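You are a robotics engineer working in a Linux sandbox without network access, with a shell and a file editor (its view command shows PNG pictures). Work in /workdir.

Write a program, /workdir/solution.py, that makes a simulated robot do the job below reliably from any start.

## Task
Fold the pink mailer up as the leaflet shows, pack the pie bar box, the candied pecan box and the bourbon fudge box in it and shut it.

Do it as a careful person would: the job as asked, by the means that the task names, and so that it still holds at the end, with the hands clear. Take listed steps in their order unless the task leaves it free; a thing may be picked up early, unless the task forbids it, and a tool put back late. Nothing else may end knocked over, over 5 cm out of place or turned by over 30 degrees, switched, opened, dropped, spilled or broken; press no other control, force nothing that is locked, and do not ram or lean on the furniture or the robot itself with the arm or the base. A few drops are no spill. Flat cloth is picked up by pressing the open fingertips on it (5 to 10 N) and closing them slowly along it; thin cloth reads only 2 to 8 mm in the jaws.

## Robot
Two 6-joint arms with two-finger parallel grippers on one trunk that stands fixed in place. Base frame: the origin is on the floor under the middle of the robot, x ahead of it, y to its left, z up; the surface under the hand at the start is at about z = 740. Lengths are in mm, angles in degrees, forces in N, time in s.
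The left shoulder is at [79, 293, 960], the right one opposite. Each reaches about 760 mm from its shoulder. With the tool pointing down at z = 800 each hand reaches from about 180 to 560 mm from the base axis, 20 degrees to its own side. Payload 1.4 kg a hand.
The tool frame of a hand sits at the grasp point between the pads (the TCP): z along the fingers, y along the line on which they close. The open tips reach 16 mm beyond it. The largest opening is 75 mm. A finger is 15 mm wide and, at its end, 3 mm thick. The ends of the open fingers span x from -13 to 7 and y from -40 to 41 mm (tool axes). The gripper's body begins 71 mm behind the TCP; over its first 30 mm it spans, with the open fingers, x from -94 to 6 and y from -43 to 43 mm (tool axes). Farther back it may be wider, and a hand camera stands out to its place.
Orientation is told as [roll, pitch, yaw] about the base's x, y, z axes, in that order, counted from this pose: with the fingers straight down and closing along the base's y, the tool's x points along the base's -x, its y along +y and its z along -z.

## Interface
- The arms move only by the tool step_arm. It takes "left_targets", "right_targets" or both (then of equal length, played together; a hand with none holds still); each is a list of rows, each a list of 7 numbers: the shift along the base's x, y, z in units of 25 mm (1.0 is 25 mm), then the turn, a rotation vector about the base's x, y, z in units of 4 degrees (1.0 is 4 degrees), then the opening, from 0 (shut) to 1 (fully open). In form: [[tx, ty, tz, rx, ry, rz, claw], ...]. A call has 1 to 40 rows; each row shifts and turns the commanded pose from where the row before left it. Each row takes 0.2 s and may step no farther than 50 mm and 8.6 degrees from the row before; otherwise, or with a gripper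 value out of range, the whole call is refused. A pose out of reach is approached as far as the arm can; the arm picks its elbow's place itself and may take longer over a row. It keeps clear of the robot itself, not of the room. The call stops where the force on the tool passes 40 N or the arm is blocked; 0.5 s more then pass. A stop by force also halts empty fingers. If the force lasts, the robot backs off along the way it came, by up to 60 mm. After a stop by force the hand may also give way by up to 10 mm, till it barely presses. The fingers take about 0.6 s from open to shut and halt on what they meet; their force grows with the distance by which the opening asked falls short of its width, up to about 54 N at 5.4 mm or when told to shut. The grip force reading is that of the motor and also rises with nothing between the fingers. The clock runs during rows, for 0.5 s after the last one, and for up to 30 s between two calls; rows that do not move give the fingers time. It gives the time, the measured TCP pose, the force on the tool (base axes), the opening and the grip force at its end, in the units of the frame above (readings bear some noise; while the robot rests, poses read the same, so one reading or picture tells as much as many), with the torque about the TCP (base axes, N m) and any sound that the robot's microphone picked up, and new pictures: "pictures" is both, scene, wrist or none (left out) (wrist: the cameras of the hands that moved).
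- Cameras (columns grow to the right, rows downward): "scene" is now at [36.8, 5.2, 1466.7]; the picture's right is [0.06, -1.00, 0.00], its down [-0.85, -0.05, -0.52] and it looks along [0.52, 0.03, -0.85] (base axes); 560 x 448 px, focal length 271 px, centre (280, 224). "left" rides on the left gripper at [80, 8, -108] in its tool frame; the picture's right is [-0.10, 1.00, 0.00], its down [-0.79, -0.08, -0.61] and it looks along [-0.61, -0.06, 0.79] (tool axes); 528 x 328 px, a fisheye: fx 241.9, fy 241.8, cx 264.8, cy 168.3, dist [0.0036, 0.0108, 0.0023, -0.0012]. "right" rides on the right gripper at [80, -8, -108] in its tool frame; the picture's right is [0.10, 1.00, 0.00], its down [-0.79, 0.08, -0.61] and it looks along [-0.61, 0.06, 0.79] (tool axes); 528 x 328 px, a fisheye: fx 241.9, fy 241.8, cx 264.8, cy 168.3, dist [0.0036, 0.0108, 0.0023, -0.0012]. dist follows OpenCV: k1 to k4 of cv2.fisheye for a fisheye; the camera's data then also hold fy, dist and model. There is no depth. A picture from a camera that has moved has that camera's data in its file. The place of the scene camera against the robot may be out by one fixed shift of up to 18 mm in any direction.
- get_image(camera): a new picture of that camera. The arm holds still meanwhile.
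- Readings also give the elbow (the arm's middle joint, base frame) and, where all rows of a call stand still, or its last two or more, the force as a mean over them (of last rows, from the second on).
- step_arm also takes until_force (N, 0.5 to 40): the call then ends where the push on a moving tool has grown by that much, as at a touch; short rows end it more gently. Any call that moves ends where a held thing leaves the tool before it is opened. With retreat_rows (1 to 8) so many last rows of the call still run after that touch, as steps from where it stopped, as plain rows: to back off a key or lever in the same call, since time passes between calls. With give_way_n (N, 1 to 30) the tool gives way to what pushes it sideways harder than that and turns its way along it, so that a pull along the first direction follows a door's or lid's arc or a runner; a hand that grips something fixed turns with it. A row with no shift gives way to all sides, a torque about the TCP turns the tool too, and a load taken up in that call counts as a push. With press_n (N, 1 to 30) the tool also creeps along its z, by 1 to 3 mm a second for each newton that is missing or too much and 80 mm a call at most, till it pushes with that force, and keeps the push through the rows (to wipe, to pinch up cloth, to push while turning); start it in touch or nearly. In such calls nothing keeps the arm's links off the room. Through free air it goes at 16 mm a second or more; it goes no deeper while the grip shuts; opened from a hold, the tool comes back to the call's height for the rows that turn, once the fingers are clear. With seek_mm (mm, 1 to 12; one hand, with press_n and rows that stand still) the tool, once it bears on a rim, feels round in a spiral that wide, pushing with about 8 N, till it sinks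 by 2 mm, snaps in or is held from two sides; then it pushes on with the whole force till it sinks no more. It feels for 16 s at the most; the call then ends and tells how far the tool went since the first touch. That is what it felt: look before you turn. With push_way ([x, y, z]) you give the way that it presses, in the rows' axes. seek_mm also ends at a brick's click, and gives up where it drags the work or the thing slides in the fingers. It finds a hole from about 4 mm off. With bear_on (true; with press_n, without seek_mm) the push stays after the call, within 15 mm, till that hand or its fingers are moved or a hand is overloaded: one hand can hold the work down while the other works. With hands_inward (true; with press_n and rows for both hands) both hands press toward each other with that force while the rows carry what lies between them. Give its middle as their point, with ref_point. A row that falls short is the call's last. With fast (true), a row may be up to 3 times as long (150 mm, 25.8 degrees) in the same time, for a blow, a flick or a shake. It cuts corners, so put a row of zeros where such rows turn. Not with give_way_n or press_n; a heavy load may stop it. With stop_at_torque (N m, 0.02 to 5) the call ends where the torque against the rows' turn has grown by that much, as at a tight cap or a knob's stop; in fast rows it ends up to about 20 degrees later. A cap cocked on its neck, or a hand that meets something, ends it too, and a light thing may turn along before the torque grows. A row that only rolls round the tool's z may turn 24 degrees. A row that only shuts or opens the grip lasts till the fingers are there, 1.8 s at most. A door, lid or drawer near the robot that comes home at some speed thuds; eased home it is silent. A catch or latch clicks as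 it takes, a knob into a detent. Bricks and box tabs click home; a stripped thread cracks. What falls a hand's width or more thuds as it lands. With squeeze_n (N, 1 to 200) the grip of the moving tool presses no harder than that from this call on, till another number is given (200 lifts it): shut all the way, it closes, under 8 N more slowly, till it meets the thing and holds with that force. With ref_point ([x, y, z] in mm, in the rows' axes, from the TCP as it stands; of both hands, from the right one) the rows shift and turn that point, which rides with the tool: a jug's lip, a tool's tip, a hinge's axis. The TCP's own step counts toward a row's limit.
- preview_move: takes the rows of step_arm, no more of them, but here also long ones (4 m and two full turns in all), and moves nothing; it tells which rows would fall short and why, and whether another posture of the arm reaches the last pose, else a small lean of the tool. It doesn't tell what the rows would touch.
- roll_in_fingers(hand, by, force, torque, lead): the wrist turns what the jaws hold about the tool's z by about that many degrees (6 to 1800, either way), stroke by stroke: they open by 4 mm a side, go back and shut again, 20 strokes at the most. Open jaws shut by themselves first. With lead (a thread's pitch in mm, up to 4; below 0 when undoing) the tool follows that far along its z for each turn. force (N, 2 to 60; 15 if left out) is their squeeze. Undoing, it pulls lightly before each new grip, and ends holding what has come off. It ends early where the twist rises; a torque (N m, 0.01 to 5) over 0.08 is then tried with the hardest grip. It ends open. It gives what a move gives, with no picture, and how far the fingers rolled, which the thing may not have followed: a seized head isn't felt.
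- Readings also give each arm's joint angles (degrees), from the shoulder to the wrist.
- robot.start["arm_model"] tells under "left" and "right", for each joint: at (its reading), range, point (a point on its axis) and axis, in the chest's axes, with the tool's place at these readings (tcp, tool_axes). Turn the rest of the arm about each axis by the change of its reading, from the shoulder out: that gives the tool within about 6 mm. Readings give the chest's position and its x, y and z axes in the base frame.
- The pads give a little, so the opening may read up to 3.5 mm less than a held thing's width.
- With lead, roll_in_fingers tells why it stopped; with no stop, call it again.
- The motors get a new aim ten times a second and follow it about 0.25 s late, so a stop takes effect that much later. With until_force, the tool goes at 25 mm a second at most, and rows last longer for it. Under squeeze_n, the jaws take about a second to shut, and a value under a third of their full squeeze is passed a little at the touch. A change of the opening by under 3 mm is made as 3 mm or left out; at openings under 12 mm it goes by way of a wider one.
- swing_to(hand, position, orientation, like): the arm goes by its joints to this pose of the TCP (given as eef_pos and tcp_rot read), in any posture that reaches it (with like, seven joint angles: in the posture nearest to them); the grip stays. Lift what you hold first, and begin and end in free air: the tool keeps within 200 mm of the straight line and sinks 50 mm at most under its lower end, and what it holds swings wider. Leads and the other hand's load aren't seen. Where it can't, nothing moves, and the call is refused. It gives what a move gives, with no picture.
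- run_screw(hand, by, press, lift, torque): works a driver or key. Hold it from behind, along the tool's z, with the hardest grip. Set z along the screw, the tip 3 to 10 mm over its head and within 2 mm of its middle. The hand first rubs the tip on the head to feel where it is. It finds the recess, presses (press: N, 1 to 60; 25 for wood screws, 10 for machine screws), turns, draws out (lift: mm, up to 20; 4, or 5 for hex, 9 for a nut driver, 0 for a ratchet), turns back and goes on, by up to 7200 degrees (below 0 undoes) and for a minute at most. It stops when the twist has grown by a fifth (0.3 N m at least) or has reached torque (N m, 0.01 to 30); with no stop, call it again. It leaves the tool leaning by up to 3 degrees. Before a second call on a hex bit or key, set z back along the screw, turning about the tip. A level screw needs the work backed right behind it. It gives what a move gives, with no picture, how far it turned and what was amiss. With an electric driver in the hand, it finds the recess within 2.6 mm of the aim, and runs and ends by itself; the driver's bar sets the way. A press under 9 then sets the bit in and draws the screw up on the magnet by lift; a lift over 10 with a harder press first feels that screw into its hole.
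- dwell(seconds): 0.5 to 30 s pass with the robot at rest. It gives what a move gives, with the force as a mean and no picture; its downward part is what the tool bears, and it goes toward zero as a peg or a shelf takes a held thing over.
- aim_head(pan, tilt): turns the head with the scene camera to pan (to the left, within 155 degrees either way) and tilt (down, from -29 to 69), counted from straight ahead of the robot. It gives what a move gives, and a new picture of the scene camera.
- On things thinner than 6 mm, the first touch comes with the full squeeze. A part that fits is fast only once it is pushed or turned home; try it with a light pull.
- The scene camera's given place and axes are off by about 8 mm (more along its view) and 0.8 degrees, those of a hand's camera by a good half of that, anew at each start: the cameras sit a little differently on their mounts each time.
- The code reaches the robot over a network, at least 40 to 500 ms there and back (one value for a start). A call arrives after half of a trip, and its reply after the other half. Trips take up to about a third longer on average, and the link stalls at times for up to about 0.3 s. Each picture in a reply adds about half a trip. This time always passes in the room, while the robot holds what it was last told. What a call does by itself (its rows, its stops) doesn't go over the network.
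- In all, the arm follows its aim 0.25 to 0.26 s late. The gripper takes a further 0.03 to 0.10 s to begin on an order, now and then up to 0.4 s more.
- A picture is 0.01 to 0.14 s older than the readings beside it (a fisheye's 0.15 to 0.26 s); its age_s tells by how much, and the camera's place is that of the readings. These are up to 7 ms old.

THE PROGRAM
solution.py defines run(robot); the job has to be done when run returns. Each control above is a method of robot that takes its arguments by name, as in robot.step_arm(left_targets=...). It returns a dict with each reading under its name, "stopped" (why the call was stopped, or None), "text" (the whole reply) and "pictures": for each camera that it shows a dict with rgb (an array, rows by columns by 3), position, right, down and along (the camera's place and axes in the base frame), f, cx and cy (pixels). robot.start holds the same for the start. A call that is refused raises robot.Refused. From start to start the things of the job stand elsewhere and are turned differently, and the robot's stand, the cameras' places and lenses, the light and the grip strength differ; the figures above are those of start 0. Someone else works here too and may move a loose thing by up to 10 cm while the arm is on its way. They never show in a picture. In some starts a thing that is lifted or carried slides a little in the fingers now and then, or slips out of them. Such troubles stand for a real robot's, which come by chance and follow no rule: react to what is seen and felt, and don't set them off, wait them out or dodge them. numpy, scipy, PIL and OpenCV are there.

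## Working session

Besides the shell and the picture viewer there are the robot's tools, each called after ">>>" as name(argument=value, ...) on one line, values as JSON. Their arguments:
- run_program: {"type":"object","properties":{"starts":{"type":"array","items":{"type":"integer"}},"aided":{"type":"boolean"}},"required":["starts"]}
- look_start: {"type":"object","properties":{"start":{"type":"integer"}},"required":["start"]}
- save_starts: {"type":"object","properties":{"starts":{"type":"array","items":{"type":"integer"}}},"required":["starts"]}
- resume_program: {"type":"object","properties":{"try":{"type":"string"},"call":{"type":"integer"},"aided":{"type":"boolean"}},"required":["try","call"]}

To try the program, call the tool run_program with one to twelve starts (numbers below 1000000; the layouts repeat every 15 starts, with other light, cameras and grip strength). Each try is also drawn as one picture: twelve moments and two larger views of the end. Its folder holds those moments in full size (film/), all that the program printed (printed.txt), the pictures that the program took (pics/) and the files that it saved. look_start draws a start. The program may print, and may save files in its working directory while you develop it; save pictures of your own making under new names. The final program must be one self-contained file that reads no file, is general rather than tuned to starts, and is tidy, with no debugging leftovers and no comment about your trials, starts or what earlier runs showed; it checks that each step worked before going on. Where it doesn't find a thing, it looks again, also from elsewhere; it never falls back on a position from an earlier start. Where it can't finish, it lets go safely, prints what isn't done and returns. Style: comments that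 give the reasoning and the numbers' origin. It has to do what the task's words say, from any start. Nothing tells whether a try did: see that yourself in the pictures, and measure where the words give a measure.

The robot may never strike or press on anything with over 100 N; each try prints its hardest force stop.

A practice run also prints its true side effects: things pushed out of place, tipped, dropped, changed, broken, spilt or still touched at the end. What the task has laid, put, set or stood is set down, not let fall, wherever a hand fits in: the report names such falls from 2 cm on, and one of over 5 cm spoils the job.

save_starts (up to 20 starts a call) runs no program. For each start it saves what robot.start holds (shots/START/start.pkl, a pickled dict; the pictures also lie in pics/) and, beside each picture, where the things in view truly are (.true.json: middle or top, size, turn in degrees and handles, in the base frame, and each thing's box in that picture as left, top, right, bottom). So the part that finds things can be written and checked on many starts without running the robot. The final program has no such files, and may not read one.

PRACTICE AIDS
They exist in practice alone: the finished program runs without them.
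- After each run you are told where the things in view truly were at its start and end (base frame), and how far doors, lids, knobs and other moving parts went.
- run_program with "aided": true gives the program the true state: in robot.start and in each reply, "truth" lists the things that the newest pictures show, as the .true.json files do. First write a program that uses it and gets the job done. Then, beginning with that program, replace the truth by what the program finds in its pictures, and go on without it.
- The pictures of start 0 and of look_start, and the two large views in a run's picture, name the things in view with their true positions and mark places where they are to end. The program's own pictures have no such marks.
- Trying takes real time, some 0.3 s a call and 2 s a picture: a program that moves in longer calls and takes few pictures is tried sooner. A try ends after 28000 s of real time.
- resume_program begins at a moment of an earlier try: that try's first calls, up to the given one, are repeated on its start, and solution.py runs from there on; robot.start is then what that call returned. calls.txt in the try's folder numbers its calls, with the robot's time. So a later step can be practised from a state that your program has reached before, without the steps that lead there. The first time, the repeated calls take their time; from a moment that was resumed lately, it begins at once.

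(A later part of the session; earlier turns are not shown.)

```bash
cd /workdir; cat src/p1.py src/p3.py
```

```text
"""Fold a flat roll-end mailer, pack three small boxes in it and shut it.

Plan
  1. Find the flat blank and use its known outline to calibrate both arms and all three cameras.
  2. Put the goods out of the way, then fold in the leaflet's order: front and back walls, ears,
     side walls with their inner walls and tabs, lid wings.
  3. Pack the goods side by side and shut the lid with wings and tuck flap inside.
After every step both hands withdraw and the three cameras measure the mailer's place and all its
creases. The next step is chosen from that measurement, so a step that failed is simply done again.

Units: mm, degrees, N. "Box frame": origin under the middle of the mailer's floor, X toward the lid,
Y to its left, Z up from the table. A side s is +1 for left and -1 for right.
"""
import contextlib
import copy
import re

import cv2
import numpy as np
from scipy.spatial.transform import Rotation

# ------------------------------------------------------------------------------------- geometry


def V(*a):
    return np.array(a, float)


def unit(v):
    return v / np.linalg.norm(v)


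def cos(a):
    return np.cos(np.radians(a))


def sin(a):
    return np.sin(np.radians(a))


def wrap(a):
    return (a + 180) % 360 - 180


def rv(*v):
    """Rotation matrix of a rotation vector in degrees."""
    return cv2.Rodrigues(np.radians(V(*v)))[0]


def to_rv(R):
    return np.degrees(Rotation.from_matrix(R).as_rotvec())


def yawed(a):
    return rv(0, 0, a)


UP = V(0, 0, 1)
DOWNWARD = np.diag([-1., 1., -1.])      # tool axes with the fingers straight down
HAND = {1: 'left', -1: 'right'}
TIP = V(1, 0, 16)                       # fingertips in the tool frame
TABLE = 740.
CARD = 2.6                              # thickness of the board


def lean(s, tilt, fwd=0, yaw=0):
    """Tool axes: turned inward by yaw, then leaning out to side s by tilt and pointing ahead by fwd."""
    return rv(-s * tilt, -fwd, 0) @ yawed(-s * yaw) @ DOWNWARD


def square(s, tilt, fwd):
    """Like lean, but the jaws close exactly across a crease that runs along X."""
    return rv(-s * tilt, 0, 0) @ rv(0, -fwd, 0) @ DOWNWARD


def _panels():
    """name: (parent, point on the hinge, direction away from it, outline), measured on the flat blank."""
    panels = {
        'floor': (None, None, None, [(-64, -103), (64, -103), (64, 103), (-64, 103)]),
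        'front': ('floor', (-64, 0), (-1, 0), [(-64, -100), (-64, 100), (-127, 100), (-127, 12), (-119, 7),
                                               (-117, 0), (-119, -7), (-127, -12), (-127, -100)]),
        'back': ('floor', (64, 0), (1, 0), [(64, -100), (127, -100), (127, 100), (64, 100)]),
        'lid': ('back', (127, 0), (1, 0), [(127, -93), (251, -93), (251, 93), (127, 93)]),
        'tuck': ('lid', (251, 0), (1, 0), [(251, -87), (290, -87), (303, -78), (308, -62), (308, 62),
                                           (303, 78), (290, 87), (251, 87)])}
    ear = [(66, 100), (125, 100), (122.5, 133), (110, 158.4), (66, 158.4)]
    wing = [(128, 92), (246.5, 92), (226, 145.5), (190, 146), (175, 142), (155, 130), (137.5, 113.5)]
    for s, side in HAND.items():
        for name, parent, y, outline in (
                ('front ear', 'front', 100, [(-x, y) for x, y in ear]),
                ('back ear', 'back', 100, ear),
                ('wing', 'lid', 92, wing),
                ('outer', 'floor', 103, [(-64, 103), (64, 103), (64, 166), (-64, 166)]),
                ('top', side + ' outer', 166, [(-62, 166), (62, 166), (62, 173), (-62, 173)]),
                ('inner', side + ' top', 173, [(-61, 173), (61, 173), (59.5, 233.5), (-59.5, 233.5)])):
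            panels[f'{side} {name}'] = (parent, (0, s * y), (0, s), [(x, s * y) for x, y in outline])
    return panels


PANELS = _panels()
NAMES = list(PANELS)
PARENT = [NAMES.index(p[0]) if p[0] else -1 for p in PANELS.values()]
HINGE = np.array([(*(p[1] or (0, 0)), 0) for p in PANELS.values()], float)
AXIS = np.array([(p[2][1], -p[2][0], 0) if p[2] else (0, 0, 0) for p in PANELS.values()], float)


class Box:
    """The mailer's state: x, y, yaw, then the angle of each panel against its parent."""

    def __init__(self, pose=(0, 0, 0)):
        self.state = np.r_[pose, np.zeros(len(NAMES) - 1)]

    def __getitem__(self, name):
        return self.state[2 + NAMES.index(name)]

    def __setitem__(self, name, angle):
        self.state[2 + NAMES.index(name)] = angle

    @property
    def pose(self):
        return self.state[:3]

    @property
    def axes(self):
        return yawed(self.state[2])

    def but(self, pose=None, **angles):
        box = copy.deepcopy(self)
        if pose is not None:
            box.state[:3] = pose
        for name, angle in angles.items():
            box[name] = angle
        return box

    def to_base(self, p):
        return V(*self.state[:2], TABLE) + np.asarray(p, float) @ self.axes.T

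    def from_base(self, p):
        return (p - V(*self.state[:2], TABLE)) @ self.axes

    def frames(self):
        """For each panel the rotation and shift that take its flat coordinates to the base frame."""
        Rs, ts = [self.axes], [self.to_base((0, 0, CARD / 2))]
        for k in range(1, len(NAMES)):
            R, t, Q = Rs[PARENT[k]], ts[PARENT[k]], rv(*AXIS[k] * self.state[2 + k])
            Rs.append(R @ Q)
            ts.append(t + R @ (HINGE[k] - Q @ HINGE[k]))
        return np.array(Rs), np.array(ts)

    def on(self, name, *p):
        """Box-frame place of the point that lies at p when the panel is flat."""
        Rs, ts = self.frames()
        k = NAMES.index(name)
        return self.from_base(Rs[k] @ V(*p) + ts[k])


class Arm:
    """Kinematics of one arm from the robot's own model."""

    def __init__(self, start, hand):
        model = start['arm_model'][hand]
        chest, origin = np.array(start['chest axes'], float).T, V(*start['chest position'])
        self.used = [i for i, r in enumerate(model['range']) if r[1] > r[0]]
        self.q0, self.limits, points, axes = (np.array(model[k], float)[self.used]
                                              for k in ('at', 'range', 'point', 'axis'))
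        self.points = points @ chest.T + origin
        self.axes = np.array([unit(chest @ a) for a in axes])
        self.p0 = chest @ model['tcp'] + origin
        self.R0 = Rotation.from_matrix(chest @ np.array(model['tool_axes']).T).as_matrix()
        self.offsets = np.zeros(6)      # true joint angles less their readings

    def fk(self, q):
        """TCP, tool axes, and a point and the direction of each joint's axis."""
        R, t, points, axes = np.eye(3), np.zeros(3), [], []
        for axis, point, angle in zip(self.axes, self.points, q - self.q0):
            points.append(R @ point + t)
            axes.append(R @ axis)
            Q = rv(*axis * angle)
            R, t = R @ Q, t + R @ (point - Q @ point)
        return R @ self.p0 + t, R @ self.R0, np.array(points), np.array(axes)

    def ik(self, p, R, q):
        """Damped least squares from q; gives the joints and the miss (mm; 1 rad counts 200 mm)."""
        for _ in range(40):
            p1, R1, points, axes = self.fk(q)
            miss = np.r_[p - p1, 200 * np.radians(to_rv(R @ R1.T))]
            if np.linalg.norm(miss) < .05:
                break
            J = np.vstack([np.cross(axes, p1 - points).T, 200 * axes.T])
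            d = np.degrees(np.linalg.solve(J.T @ J + 25 * np.eye(6), J.T @ miss))
            q = np.clip(q + d * min(1, 20 / (abs(d).max() + 1e-9)), *self.limits.T)
        return q, np.linalg.norm(miss)

    def shifted(self, p, R, q, dq):
        """The pose (p, R) near joints q after these joints have turned by dq."""
        (p1, R1), (p2, R2) = self.fk(q)[:2], self.fk(q + dq)[:2]
        return p + p2 - p1, R2 @ R1.T @ R

    def slack(self, way):
        """Degrees to the nearest joint stop in this pose, below 0 if it is out of reach.

        The elbow's last 15 degrees are not counted: a straight arm cannot push."""
        q, miss = self.ik(way.tcp(), way.R, self.q0)
        room = np.minimum(q - self.limits[:, 0], self.limits[:, 1] - q) - V(0, 0, 15, 0, 0, 0)
        return -miss if miss > 1 else room.min()


class Way:
    """A waypoint: tip place p, tool axes R, opening w, and the force F to put on the work.

    p is the place of the finger on the tool's +y or -y side (finger = 1, -1) or lies midway (0)."""

    def __init__(self, p, R, w=0., finger=0, F=(0, 0, 0)):
        self.p, self.R, self.w, self.finger, self.F = V(*p), R, w, finger, V(*F)

    def tcp(self):
        return self.p - self.R @ (TIP + V(0, self.finger * self.w / 2, 0))

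    def but(self, shift=(0, 0, 0), w=None, F=None):
        return Way(self.p + shift, self.R, self.w if w is None else w, self.finger, self.F if F is None else F)


# --------------------------------------------------------------------------------------- motion

STIFFNESS = V(300, 350, 400, 13, 15, 9)     # of the joints' servos, N m / rad, measured by pressing on the table


class Failed(Exception):
    """A step did not go as it should; the hands back out and the state is measured anew."""


class Bot:
    """The robot in calibrated coordinates, with what is known of the mailer and the goods."""

    def __init__(self, robot):
        self.robot, self.reply = robot, robot.start
        self.arm = {s: Arm(robot.start, hand) for s, hand in HAND.items()}
        self.mount = {s: np.zeros(6) for s in (1, -1, 0)}       # each camera's shift and turn; 0 is the head's
        self.box = Box()
        self.station = 0            # the box's yaw for which the tool axes given to way() hold as they are
        self.clicks = 0
        self.aim = {s: self.read_pose(s) for s in HAND}
        self.opening = {s: min(75., self.width(s)) for s in HAND}
        self.target = {s: self.here(s) for s in HAND}
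        self.busy = 1               # the hand that moved last
        self.grip_point = None      # where the holding fingertip was when the box's place was last updated
        self.goods = {}             # poses of the goods on the table
        self.brought = set()        # the goods that have been carried to the mailer
        self.packed = {}            # poses, in the box frame, of those that are seen in it
        self.latched = {s: 0 for s in HAND}     # clicks heard of each inner wall's two tabs
        self.tries = {}

    def read(self, s, name):
        return np.array(self.reply[f'{HAND[s]}_{name}'], float)

    def read_pose(self, s):
        turn = Rotation.from_euler('xyz', self.read(s, 'tcp_rot'), degrees=True).as_matrix()
        return self.read(s, 'eef_pos'), turn @ DOWNWARD

    def joints(self, s):
        return self.read(s, 'joint angles')[self.arm[s].used]

    def width(self, s):
        return float(self.read(s, 'width'))

    def force(self, s):
        return self.read(s, 'ft_force')

    def pose(self, s):
        return self.arm[s].shifted(*self.read_pose(s), self.joints(s), self.arm[s].offsets)

    def tip(self, s, finger=0):
        p, R = self.pose(s)
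        return p + R @ (TIP + V(0, finger * self.width(s) / 2, 0))

    def here(self, s):
        return Way(self.tip(s), self.pose(s)[1], self.opening[s])

    def way(self, p, R, w=0., finger=0, F=(0, 0, 0)):
        """A waypoint whose place and force are given in the box frame."""
        return Way(self.box.to_base(p), yawed(self.box.pose[2] - self.station) @ R, w, finger, self.box.axes @ V(*F))

    def order(self, s, way):
        """The pose to command for a waypoint: beyond it by as much as the soft joints yield to its force."""
        arm = self.arm[s]
        q, _ = arm.ik(way.tcp(), way.R, self.joints(s))
        _, _, points, axes = arm.fk(q)
        torque = np.cross(axes, (way.p - points) / 1000) @ way.F
        return arm.shifted(way.tcp(), way.R, q, np.degrees(torque / STIFFNESS) - arm.offsets)

    def go(self, ways, step=25, turn=6, hold=0, may_stop=False, **options):
        """Moves the hands through their waypoints ({side: Way or list}) together, a row at most step mm and
        turn degrees, then holds for so many rows. Raises Failed on a stop unless may_stop."""
        ways = {s: w if isinstance(w, list) else [w] for s, w in ways.items()}
        rows, legs = {s: [] for s in ways}, []
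        self.busy = list(ways)[-1]
        for k in range(max(map(len, ways.values()))):
            leg = {s: w[min(k, len(w) - 1)] for s, w in ways.items()}
            moves = {}
            for s, way in leg.items():
                p, R = self.order(s, way)
                moves[s] = (p - self.aim[s][0], to_rv(R @ self.aim[s][1].T), self.opening[s], way.w)
                self.aim[s], self.opening[s] = (p, R), way.w
            n = max(int(max(np.linalg.norm(d) / step, np.linalg.norm(r) / turn)) + 1 for d, r, _, _ in moves.values())
            for s, (d, r, w0, w1) in moves.items():
                rows[s] += [[*d / n / 25, *r / n / 4, (w0 + (w1 - w0) * (i + 1) / n) / 75] for i in range(n)]
            legs += [leg] * n
        for s in rows:
            rows[s] += [[0] * 6 + [self.opening[s] / 75]] * hold
        legs += legs[-1:] * hold
        for first in range(0, len(legs), 40):
            call = {HAND[s] + '_targets': [[*map(float, row[:6]), float(np.clip(row[6], 0, 1))]
                                           for row in rows[s][first:first + 40]] for s in rows}
            call.update({k: v for k, v in options.items() if k != 'pictures' or first + 40 >= len(legs)})
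            self.reply = self.robot.step_arm(**call)
            self.clicks += self.reply['text'].count('click')
            stopped = self.reply['stopped'] or ('out of reach' if 'out of reach' in self.reply['text'] else '')
            done = min(first + 40, len(legs))
            if stopped:
                row = re.search(r'row (\d+)', self.reply['stopped'] or self.reply['text'])
                done = min(done, first + int(row.group(1))) if row else done
            self.target.update(legs[done - 1])
            if stopped:
                break
        if not stopped:
            return True
        # After a stop the robot takes the poses that it has reached as its commands.
        for s in HAND if self.reply['stopped'] else ways:
            self.aim[s] = self.read_pose(s)
        if 'held thing' in stopped and not may_stop:
            # A flap that slips from between the jaws ends a call too; it is no obstacle.
            rest = [leg for k, leg in enumerate(legs[done - 1:]) if k == 0 or leg is not legs[done + k - 2]]
            ways = {s: [leg.get(s, self.target[s]) for leg in rest] for s in HAND}
            return self.go(ways, step, turn, hold, **options)
        if not may_stop:
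            raise Failed(stopped)
        return False

    def resync(self):
        """Rows are relative, and a stop leaves the command some millimetres from where it is reckoned to be.
        A swing to the reckoned pose makes it exact again. Both hands must be at rest in free air."""
        for s, hand in HAND.items():
            (p, R), (p1, R1) = self.aim[s], self.read_pose(s)
            if np.linalg.norm(p - p1) > 3 or np.linalg.norm(to_rv(R @ R1.T)) > .9:     # more than friction leaves
                angles = Rotation.from_matrix(R @ DOWNWARD).as_euler('xyz', degrees=True)
                with contextlib.suppress(self.robot.Refused):
                    self.reply = self.robot.swing_to(hand=hand, position=p.tolist(), orientation=angles.tolist(),
                                                     like=self.read(s, 'joint angles').tolist())

    def camera(self, s, picture):
        """Calibrated place and axes of the head's camera (s = 0) or of a hand's."""
        p = V(*picture['position'])
        R = Rotation.from_matrix(np.array([picture[k] for k in ('right', 'down', 'along')]).T).as_matrix()
        if s:
            (p0, R0), (p1, R1) = self.read_pose(s), self.pose(s)
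            p, R = p1 + R1 @ R0.T @ (p - p0), R1 @ R0.T @ R
        return p + R @ self.mount[s][:3], R @ rv(*self.mount[s][3:])

    def views(self):
        """The pictures of the last reply, {0: head, 1: left, -1: right}, with the robot masked out."""
        views = {}
        for s, name in ((0, 'scene'), *HAND.items()):
            picture = self.reply['pictures'].get(name)
            if picture is not None:
                views[s] = View(picture, *self.camera(s, picture))
                solids = [] if s else [PLATE]
                for k, arm in self.arm.items():
                    solids += arm_solids(arm, self.joints(k) + arm.offsets, self.width(k), k == s)
                views[s].hide(solids)
        return views
```

```bash
cd /workdir; cat src/p5.py
```

```text
# -------------------------------------------------------------------------------------- folding
# The creases are far stiffer than the card is heavy, so one hand holds the mailer down while the other folds.
# A crease springs back to about 0.55 * (farthest angle - 8 degrees), so each is bent well past its goal.


class Arc:
    """The swing of a flap about a hinge point, from direction out (0 degrees) toward direction up (90)."""

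    def __init__(self, hinge, out, up=UP):
        self.hinge, self.out, self.up = V(*hinge), V(*out), V(*up)

    def along(self, t):
        return self.out * cos(t) + self.up * sin(t)

    def onward(self, t):
        return self.up * cos(t) - self.out * sin(t)

    def at(self, t, r, behind=0):
        return self.hinge + r * self.along(t) - behind * self.onward(t)


def hold(bot, s, x, y, R, force, pull=0):
    """Presses a shut hand on the card at (x, y). It touches first: loaded in the air, it would swerve."""
    z = CARD + 6 * abs(R[2, 0])         # a corner of the 12 mm wide tip touches first
    via(bot, s, bot.way((x, y, 25), R))
    via(bot, s, bot.way((x, y, z), R, F=-2 * UP), step=10, hold=1)
    x, y, _ = bot.box.from_base(bot.tip(s))
    via(bot, s, bot.way((x, y, z), R, F=(pull, 0, -force)), step=8)
    bot.grip_point = bot.tip(s)


def follow(bot, s):
    """The holding hand yields sideways, and the mailer goes with it."""
    bot.box.state[:2] += (bot.tip(s) - bot.grip_point)[:2]
    bot.grip_point = bot.tip(s)


def lifted(bot, s, *heights):
    return [bot.here(s).but(z * UP) for z in heights]


def hold_floor(bot, s, x=6, tilt=20):
    """Holds the mailer by its floor, leaning so as to clear the front wall, the lid and the other hand."""
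    R = lean(s, tilt, 32)
    via(bot, s, bot.way((-45, s * 110, 150), R), bot.way((-35, s * (tilt + 15), 110), R), bot.way((-10, s * tilt, 60), R), step=35)
    hold(bot, s, x, s * tilt, R, 17)


def leave_floor(bot, s, tilt=20):
    R = lean(s, tilt, 32)
    via(bot, s, *lifted(bot, s, 3), bot.way((-10, s * tilt, 60), R), bot.way((-38, s * (tilt + 15), 120), R),
        bot.way((-45, s * 150, 160), R))


def tuck_gap(box):
    """Height of the tuck flap's edge over the table."""
    return box.on('tuck', 308, 0, -CARD / 2)[2]


def prise_lid(bot):
    """No finger gets under the flat blank. So one is pushed against the tuck flap's edge and lifts it by
    friction until the lid's crease keeps a few degrees."""
    R = yawed(-10) @ lean(-1, 9, 10)
    hold_R = lean(1, 25, 8)
    bot.go({1: bot.way((100, -10, 50), hold_R), -1: bot.way((320, 0, 40), R, 44, -1)}, step=35, turn=8)
    hold(bot, 1, 102, -10, hold_R, 17, pull=-3)
    push = 9

    def way(p, F=(0, 0, 0)):
        return bot.way(p, R, 44, -1, F)

    via(bot, -1, way((319, 0, 15)))
    via(bot, -1, way((319, 0, 0), (0, 0, -7)), step=6, hold=1)
    via(bot, -1, way((304, 0, 0), (-5, 0, -8)), way((303, 0, 0), (-push, 0, -11)), step=5, hold=1)
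    x = bot.box.from_base(bot.tip(-1, -1))[0]
    if x < 290:
        raise Failed('the fingertip did not catch the edge')
    arc = Arc((np.clip(x, 298, 308) - 181, 0, 0), (1, 0, 0))
    for step, angles in ((5, (0, 5, 10)), (8, (17, 24, 31))):
        via(bot, -1, *[way(arc.at(t, 181), -push * arc.along(t) + 1.7 * min(1, t / 8) * arc.onward(t)) for t in angles],
            step=step)
    via(bot, -1, way(arc.at(31, 186) + 5 * UP), way(arc.at(31, 210) + 5 * UP), step=12)
    via(bot, 1, *lifted(bot, 1, 3, 50))
    bot.box['lid'] = 4
    return 'lid',


def crease_tuck(bot):
    """Gets a finger under the tuck flap and creases it: raised, it is the ramp that lets a finger under the lid."""
    arc = Arc((251, 0, 1), (1, 0, 0))
    z = np.clip(tuck_gap(bot.box) - 4, 6, 9)

    def way(t, load=1):
        R = lean(-1, np.interp(t, [30, 112], [52, 40]), 8)
        return bot.way(arc.at(t, 42, 2), R, 44, -1, load * (6 * arc.onward(t) - np.interp(t, [100, 120], [0, 2]) * arc.along(t)))

    R, hold_R = lean(-1, 52, 8), lean(1, 25, 8)
    bot.go({1: bot.way((100, -10, 50), hold_R), -1: bot.way((335, 0, 40), R, 44, -1)}, step=35, turn=8)
    hold(bot, 1, 102, -10, hold_R, 10)
    via(bot, -1, bot.way((325, 0, z), R, 44, -1), bot.way((295, 0, z), R, 44, -1), step=12)
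    via(bot, 1, *lifted(bot, 1, 3, 25))
    hold(bot, 1, 200, 0, lean(1, 48, 10), 16)
    via(bot, -1, *[way(t) for t in np.linspace(15, 112, 7)], step=12, hold=1)
    via(bot, -1, way(95, 0), way(75, 0), bot.way((300, 0, 45), R, 44, -1), bot.way((330, 0, 90), R, 44, -1), step=15)
    via(bot, 1, *lifted(bot, 1, 3, 50))
    bot.box['tuck'] = 57
    return 'tuck', 'lid'


def under_lid(t):
    """Tool axes for the right finger under the lid while that stands at t degrees."""
    return (yawed(np.interp(t, [90, 130], [-18, 0]))
            @ lean(-1, np.interp(t, [5, 30, 80, 150], [52, 72, 62, 22]), np.interp(t, [90, 150], [0, 12])))


def crease_front(bot):
    """Holds the front wall down and lifts all the rest by the lid, so that the wall rests raised afterwards."""
    arc, hold_R = Arc((-64, -15, 1), (1, 0, 0)), lean(1, 25, 8)
    bot.go({1: bot.way((-86, -10, 40), hold_R), -1: bot.way((320, -15, 60), under_lid(0))}, step=35, turn=8)
    hold(bot, 1, -86, -10, hold_R, 15)
    via(bot, -1, *[bot.way((x, -15, z), under_lid(0)) for x, z in ((290, 20), (275, 8), (245, 8))])
    via(bot, -1, *[bot.way(arc.at(t, r), under_lid(t), F=arc.onward(t)) for t, r in
                   ((2, 303), (5, 294), (10, 290), (20, 288), (30, 280), (40, 265), (50, 250), (58, 240))], step=12, hold=1)
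    via(bot, -1, *[bot.way(arc.at(t, r), under_lid(t)) for t, r in ((45, 262), (30, 285), (15, 300), (8, 320))],
        bot.way((310, -15, 50), under_lid(0)), bot.way((330, -15, 100), under_lid(0)), step=30)
    via(bot, 1, *lifted(bot, 1, 3, 50))
    bot.box = bot.box.but(front=16, lid=8)
    return 'front', 'back', 'lid'


def raise_walls(bot):
    """Folds the front wall over onto the floor and, while the left finger stays on it as the holder, the back
    wall likewise. Bent to 160 degrees they spring back to about upright."""
    front, back = Arc((-64, 25, 1), (-1, 0, 0)), Arc((64, 0, 1), (1, 0, 0))

    def left(t, load=1.):
        R = lean(1, np.interp(t, [30, 118, 150], [52, 38, 42]), 10)
        F = 5 * front.onward(t) - np.interp(t, [100, 120, 150], [0, 2, 1]) * front.along(t)
        return bot.way(front.at(t, 47, np.interp(t, [110, 140], [2, 4])), R, np.interp(t, [112, 140], [44, 0]), 1, load * F)

    def right(t, load=1.):
        r = np.interp(t, [58, 82, 112], [165, 88, 50])      # the finger slides from the lid down to the wall
        F = 300 / r * back.onward(t) - np.interp(t, [105, 125, 150], [0, 1.5, 1]) * back.along(t)
        return bot.way(back.at(t, r, 4), under_lid(t), F=load * F)

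    R, hold_R = lean(1, 52, 10), lean(-1, 42, 12)
    bot.go({1: bot.way((-150, 25, 50), R, 44, 1), -1: [bot.way((170, -15, 140), hold_R), bot.way((60, -15, 70), hold_R)]}, step=35)
    hold(bot, -1, 10, -5, hold_R, 16)
    via(bot, 1, bot.way((-142, 25, 8), R, 44, 1), bot.way((-116, 25, 8), R, 44, 1), step=12)
    via(bot, 1, *[left(t) for t in (20, 35, 50, 66, 81, 97, 112, 126, 140, 152)], step=10, hold=1)
    via(bot, 1, left(162, 3.6), step=6, hold=2)
    via(bot, 1, left(155, 2.6), step=6)
    follow(bot, -1)
    via(bot, -1, *lifted(bot, -1, 3), bot.way((60, 0, 70), hold_R),
        *[bot.way((x, 0, z), under_lid(0)) for x, z in ((290, 110), (320, 60), (290, 20), (275, 8), (245, 8))])
    via(bot, -1, *[right(t) for t in (4, 12, 24, 36, 47, 58, 64, 70, 76, 82)], step=14, hold=1)
    via(bot, -1, *[right(t) for t in (92, 102, 112, 120, 132, 142, 152)], step=12, hold=1)
    R = lean(1, 42, 10)
    via(bot, 1, *[left(t, 0).but(w=0) for t in (145, 125, 105, 85)], bot.way((-120, 5, 60), R), bot.way((-220, 5, 100), R), step=15)
    via(bot, -1, right(163, 3), step=6, hold=25)
    via(bot, -1, *[right(t, 0) for t in (145, 125, 110, 95, 79)], right(79, 0).but(bot.box.axes @ V(70, 0, 10)), step=15)
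    bot.box = bot.box.but(front=90, back=83, lid=0, tuck=44)
    for side in HAND.values():
        bot.box[side + ' front ear'], bot.box[side + ' back ear'] = -28, -13       # the floor bent them back
    return 'front', 'back', 'lid', 'tuck'


def fold_ear(bot, s, end):
    """Sweeps the ear on side s of the front (end = -1) or back wall (1) to about 155 degrees.

    If its wall tips inward the ear digs into the side flap. So the finger pushes low, and the holding hand
    leans on the front wall, which is the softer one, and keeps it at 80 degrees."""
    wall = 'front' if end < 0 else 'back'
    name = f'{HAND[s]} {wall} ear'
    w, start = 82 if end < 0 else min(90, bot.box[wall] + 6), min(bot.box[name], 0)
    arc = Arc((end * (64 + 13 * cos(w)), s * 100, 3 + 13 * sin(w)), (0, s, 0), (-end * sin(w), 0, cos(w)))

    def R(t):
        return yawed(s * (15 if end < 0 else np.interp(t, [0, 70, 150], [12, 22, 40]))) @ lean(s, 54)

    def way(t, load=2):
        p = arc.at(t, 44, np.interp(t, [0, 60, 120], [9, 5, 7])) + np.interp(t, [100, 150], [0, 5]) * UP
        return bot.way(p, R(t), F=load * arc.onward(t))

    hold_floor(bot, -s, -26 if end < 0 else 6)
    entry = [(-115, 190, 140), (-115, 178, 40)] if end < 0 else [(20, 215, 120), (30, 192, 30), (98, 180, 18)]
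    via(bot, s, *[bot.way((x, s * y, z), R(0)) for x, y, z in entry], bot.way(arc.at(start, 44) + (end * 32, 0, 0), R(0)))
    via(bot, s, *[way(t) for t in (start, 20, 40, 60, 80, 100, 120, 140, 158 + 5 * end)], step=12, hold=3)
    via(bot, s, *[way(t, 0) for t in (140, 120, 100, 80)], bot.way((end * 20, s * 150, 30), R(80)),
        bot.way((0, s * 200, 110), R(0)), step=18)
    leave_floor(bot, -s)
    bot.box[name] = 82
    return name, wall


def crease_side(bot, s):
    """Rolls the mailer by its front wall onto side s, so that the table bends the side flap up at its root."""
    box = bot.box
    grip, hinge = front_grip(box, s * 55, -s * 90, 0), box.to_base((0, s * 103, 0))

    def way(a):
        Q = box.axes @ rv(-s * a, 0, 0) @ box.axes.T
        return Way(hinge + Q @ (grip.p - hinge) + min(a, 30) / 2 * UP, Q @ grip.R)

    seize(bot, s, grip, 200)
    via(bot, s, *[way(a) for a in (15, 30, 45, 60)], step=15, turn=5, hold=2)
    via(bot, s, *[way(a) for a in (45, 30, 15, 0)], step=15, turn=5, hold=1)
    let_go(bot, s)
    box[HAND[s] + ' outer'] = 20
    return HAND[s] + ' outer',


def hold_front(bot, s):
    """Holds the mailer down by its front wall and keeps that upright, so that its end stops the side wall at
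    90 degrees. The side wall would pass a leaning wall and lever the ears inward."""
    def way(angle, down=0):
        return front_grip(bot.box.but(front=angle), s * 42, -s * 90, -s * 33).but(F=-down * UP)

    seize(bot, s, way(bot.box['front']), 200)
    via(bot, s, way(89, 3), way(89, 13), step=6, turn=3, hold=1)


def leave_front(bot, s):
    via(bot, s, *lifted(bot, s, 2))
    let_go(bot, s)


def roll_side(bot, s):
    """Stands the side wall up and rolls its inner wall over the ears until both tabs click into the floor.

    The lower finger keeps the outer wall upright while the upper one folds the inner wall over; then both
    pinch the double wall lightly and slide down it."""
    arc, side = Arc((-6, s * 103, 1), (0, s, 0)), HAND[s]

    def R(tilt):
        return square(s, tilt, 32)

    def outside(tilt, w, z, push, lift=0):
        return bot.way((-6, s * 105, z), R(tilt), w, s, (0, -s * push, lift))

    def astride(w, z, down=0):
        return bot.way((-6, s * 99, z), R(0), w, F=-down * UP)

    hold_front(bot, -s)
    clicks = bot.clicks
    via(bot, s, bot.way((-15, s * 275, 120), R(30)), bot.way((-6, s * 262, 15), R(55)), bot.way((-6, s * 215, 15), R(55)))
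    via(bot, s, *[bot.way(arc.at(t, 100, 2), R(55), w, -s, 1.5 * arc.onward(t))
                  for t, w in ((12, 0), (30, 0), (50, 20), (70, 62), (88, 64))], step=12, hold=1)
    via(bot, s, outside(55, 64, 46, 6), step=8, hold=1)
    via(bot, s, outside(48, 62, 40, 7), outside(42, 57, 34, 7), outside(31, 50, 30, 6), step=6, turn=3, hold=1)
    via(bot, s, outside(24, 50, 26, 5), outside(16, 46, 19, 5, -2), outside(8, 42, 13, 5, -4), step=6, turn=3)
    for squeeze in (13, 17, 13, 21):
        if bot.width(s) > 10.5:
            # The tabs scrape over the floor for the last 20 degrees. Friction locks the wall against any push but
            # one at its very foot.
            via(bot, s, outside(2, 36, 9, 4, -4), step=6, turn=3, hold=1)
            via(bot, s, outside(0, 24, 9, 3), outside(0, 12, 11, 2, 1), astride(0, 13), step=4, hold=3, squeeze_n=200)
        via(bot, s, astride(17, 15), astride(17, 33), step=8)
        via(bot, s, astride(0, 33), hold=3, squeeze_n=200)
        if bot.width(s) < 10.5:
            via(bot, s, astride(0, 28, 9), astride(0, 20, 13), step=4, hold=2, squeeze_n=squeeze)
        if bot.latched[s] + bot.clicks - clicks >= 2:
            break
    bot.latched[s] += bot.clicks - clicks
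    here = bot.here(s).but(w=36)
    via(bot, s, here, here, bot.way((-35, s * 99, 100), R(0), 36), bot.way((-40, s * 190, 150), R(15)), step=15, squeeze_n=200)
    leave_front(bot, -s)
    bot.box = bot.box.but(front=88, back=88, **{f'{side} {name}': 90 for name in ('outer', 'top', 'inner', 'front ear', 'back ear')})
    return side + ' outer', side + ' top'


def open_lid(bot):
    """Bends the lid back so that it rests about 25 degrees beyond upright and leaves room for the hands."""
    R = lean(1, 12, 42)
    hold_front(bot, -1)
    via(bot, 1, bot.way((-50, 150, 130), R), bot.way((-10, 45, 105), R))
    via(bot, 1, *[bot.way((x, 42, z), R) for x, z in ((50, 105), (100, 122), (145, 108))], step=15, hold=8)
    via(bot, 1, bot.way((90, 42, 125), R), bot.way((-15, 45, 125), R), bot.way((-50, 150, 140), R))
    leave_front(bot, -1)
    bot.box['lid'] = -24
    return 'lid', 'tuck'


def fold_wing(bot, s):
    """Folds a lid wing flat onto the lid between the jaws; it springs back to a little over 90 degrees.

    The lid's crease is softer than the wing's, and the lid gives way until its tuck flap leans on the holding hand.
    To ease that, the finger is rolled at first so that it bears low on the wing."""
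    name, box = HAND[s] + ' wing', bot.box.but(lid=7)
    behind = -28 + min(0, bot.box['lid'] - 7)

    def way(y, ahead, w, push=(0, 0), yaw=0):
        R = yawed(s * yaw) @ rv(0, 12 + 1.5 * yaw, 0) @ lean(s, 66, 0, 90)
        return bot.way(box.on('lid', 189 - yaw / 2, s * y, ahead), R, w, 1 if R[0, 1] < 0 else -1, (-push[0], -s * push[1], 0))

    clear = bot.way((20, s * 200, 150), lean(s, 45, 15, 45))
    hold_floor(bot, -s, -5, 8)
    via(bot, s, clear, way(185, -25, 0, yaw=20), way(165, behind, 0, yaw=20), way(132, behind, 0, yaw=20))
    via(bot, s, way(132, -8, 0, (2, 0), 20), way(130, 7, 6, (3, 1), 18), way(124, 22, 24, (3, 1.5), 12),
        way(113, 32, 50, (1.5, 2), 5), way(100, 34, 64, (0, 2)), way(82, 33, 64, (0, 2)), step=12, hold=1)
    via(bot, s, way(80, 35, 38, (0, 2)), way(70, 27, 30, (0, 2)), way(66, 15, 18, (0, 1)), way(65, 2, 0), step=12, hold=16)
    via(bot, s, way(66, 20, 30), way(80, 33, 60), way(105, 33, 64), way(160, 33, 64), clear, step=14)
    leave_floor(bot, -s, 8)
    bot.box[name] = 95
    return name, 'lid'


# ------------------------------------------------------------------------- packing and shutting
# The goods lie side by side, lengthwise from front to back. The jaws cannot come near the side walls, so the
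# first two are laid near the middle and spread apart; the third goes between them. The wings come down at
# Y = 86 to 92, which leaves a gap of about 62 mm.


def middle_gap(bot):
    """Middle and width of the free strip between two packed goods."""
    low, high = sorted((good_corners(pose)[:, 1] for pose in bot.packed.values()), key=np.mean)
    return (low.max() + high.min()) / 2, high.min() - low.max()


def pack(bot, name):
    locate_goods(bot, [other for other in GOODS if other not in bot.packed])
    if name not in bot.goods:
        raise Failed(f'the {name} box is not to be seen')
    held = pick(bot, name, (30, 24, 34))        # with these leans the hand fits between front wall and lid
    if held is None:
        return park(bot, name)
    s, fwd = held
    bot.brought.add(name)
    if len(bot.packed) == 2:
        y = middle_gap(bot)[0]
    else:
        y = 32 * (-np.sign(sum(pose[1] for pose in bot.packed.values())) or s)

    def way(x, y, z, w=0):
        return grip_way(s, V(*bot.box.to_base((x, y, 0))[:2], bot.box.pose[2]), fwd, TABLE + CARD + z).but(w=w)

    # The good stays low as long as it can, lest it slip, and passes ahead of the wing.
    path = [way(20, s * 195, 35), way(-8, s * 165, 78), way(-15, y, 78), way(3, y, 72)]
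    try:
        convey(bot, s, *path, way(3, y, 30), step=20)
        if not lower(bot, s, way(3, y, 0)):
            raise Failed('the good came down on something')
    except Failed:
        if holds_good(bot, s):
            convey(bot, s, bot.here(s).but((path[-1].p[2] - bot.tip(s)[2]) * UP), path[1], step=20)
            lay_aside(bot, name, s, fwd)
        raise
    here = bot.here(s).but(w=53)
    via(bot, s, here, here, here, here.but(25 * UP), way(-5, y, 80, 53), way(-45, y, 115, 53), way(-45, s * 200, 140, 53),
        step=15, squeeze_n=200)


def spread(bot):
    """Opens the jaws between the first two goods and so pushes them toward the sides."""
    y, R = middle_gap(bot)[0], lean(1, 0, 20)

    def way(y, z, w=0):
        return bot.way((0, y, z), R, w)

    via(bot, 1, bot.way((-55, 200, 150), R), bot.way((-55, y, 125), R), way(y, 85), way(y, 35))
    via(bot, 1, way(y, 9), way(y / 2, 9, 16), way(0, 9, 32), way(0, 9, 46), step=8, hold=2)
    via(bot, 1, way(0, 9, 38), way(0, 85, 38), bot.way((-55, 0, 125), R), bot.way((-55, 200, 150), R))


def shut(bot):
    """Shuts the lid with the left jaws astride the tuck flap's crease while the right hand backs the mailer.

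    The front finger curls the tuck flap to 115 degrees, so that it clears the front wall; the other keeps the
    lid from springing open and at last presses it down."""
    def straddle(lid, tuck, r=47, push=1.5):
        box, tilt = bot.box.but(lid=lid, tuck=tuck), np.interp(lid, [-27, 20, 66], [34, 26, 18])
        p, (Rs, _) = box.on('tuck', 251 + r, 20, -2.5), box.but((0, 0, 0)).frames()
        inward, onward = (Rs[NAMES.index(name), :, 2] for name in ('lid', 'tuck'))
        w = (box.on('lid', 200, 20, -5.5) - p) @ inward / (V(cos(tilt), 0, sin(tilt)) @ inward)
        return bot.way(p, square(1, tilt, 25), np.clip(w, 40, 75), 1, push * onward)

    def press(x, z, tilt, force):
        return bot.way((x, 20, z), square(1, tilt, 25), 75, -1, -force * UP)

    R = lean(-1, 58, 15)
    via(bot, -1, bot.way((220, 20, 150), R), bot.way((135, 20, 48), R), bot.way((80, 20, 38), R))
    via(bot, -1, bot.way((64, 20, 38), R), step=6, hold=1)
    lid, tuck = bot.box['lid'], bot.box['tuck']
    first = straddle(lid, tuck, push=0)
    via(bot, 1, *[first.but(bot.box.axes @ V(x, 0, z)) for x, z in ((-125, 35), (5, 35), (25, 0))])
    curling = [straddle(lid, tuck)] + [straddle(a, max(t, tuck)) for a, t in ((-10, 50), (0, 60), (12, 75), (20, 88)) if a > lid]
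    via(bot, 1, *curling, straddle(28, 104, 47, 2.5), step=10, hold=1)
    via(bot, 1, straddle(40, 114, 44, 3), straddle(54, 116, 42, 3), step=8, hold=2, pictures='both')
    seen = bot.box.but(lid=45, tuck=116)
    scan_creases(list(bot.views().values()), seen, ['lid'])
    followed = seen['lid'] > 40         # a wing that lands on its side wall stops the lid at about 30 degrees
    if followed:
        via(bot, 1, straddle(62, 116, 40, 3), straddle(71, 114, 38, 3), step=8, hold=1)
        via(bot, 1, press(10, 84, 4, 3), step=6, turn=3, hold=1)
        via(bot, 1, press(6, 76, -6, 5), press(5, 70, -8, 11), step=5, turn=3, hold=30)
    else:
        via(bot, 1, straddle(28, 104), straddle(12, 80), straddle(0, 65).but(w=75), step=12)
    top = max(TABLE + 235 - bot.tip(1)[2], 30)
    bot.go({1: lifted(bot, 1, 4, top), -1: [bot.way((x, 20, z), R) for x, z in ((90, 40), (160, 110))]}, step=12)
    bot.box = bot.box.but(lid=90, tuck=90) if followed else bot.box.but(lid=0, tuck=65)
    return 'lid', 'tuck'
```

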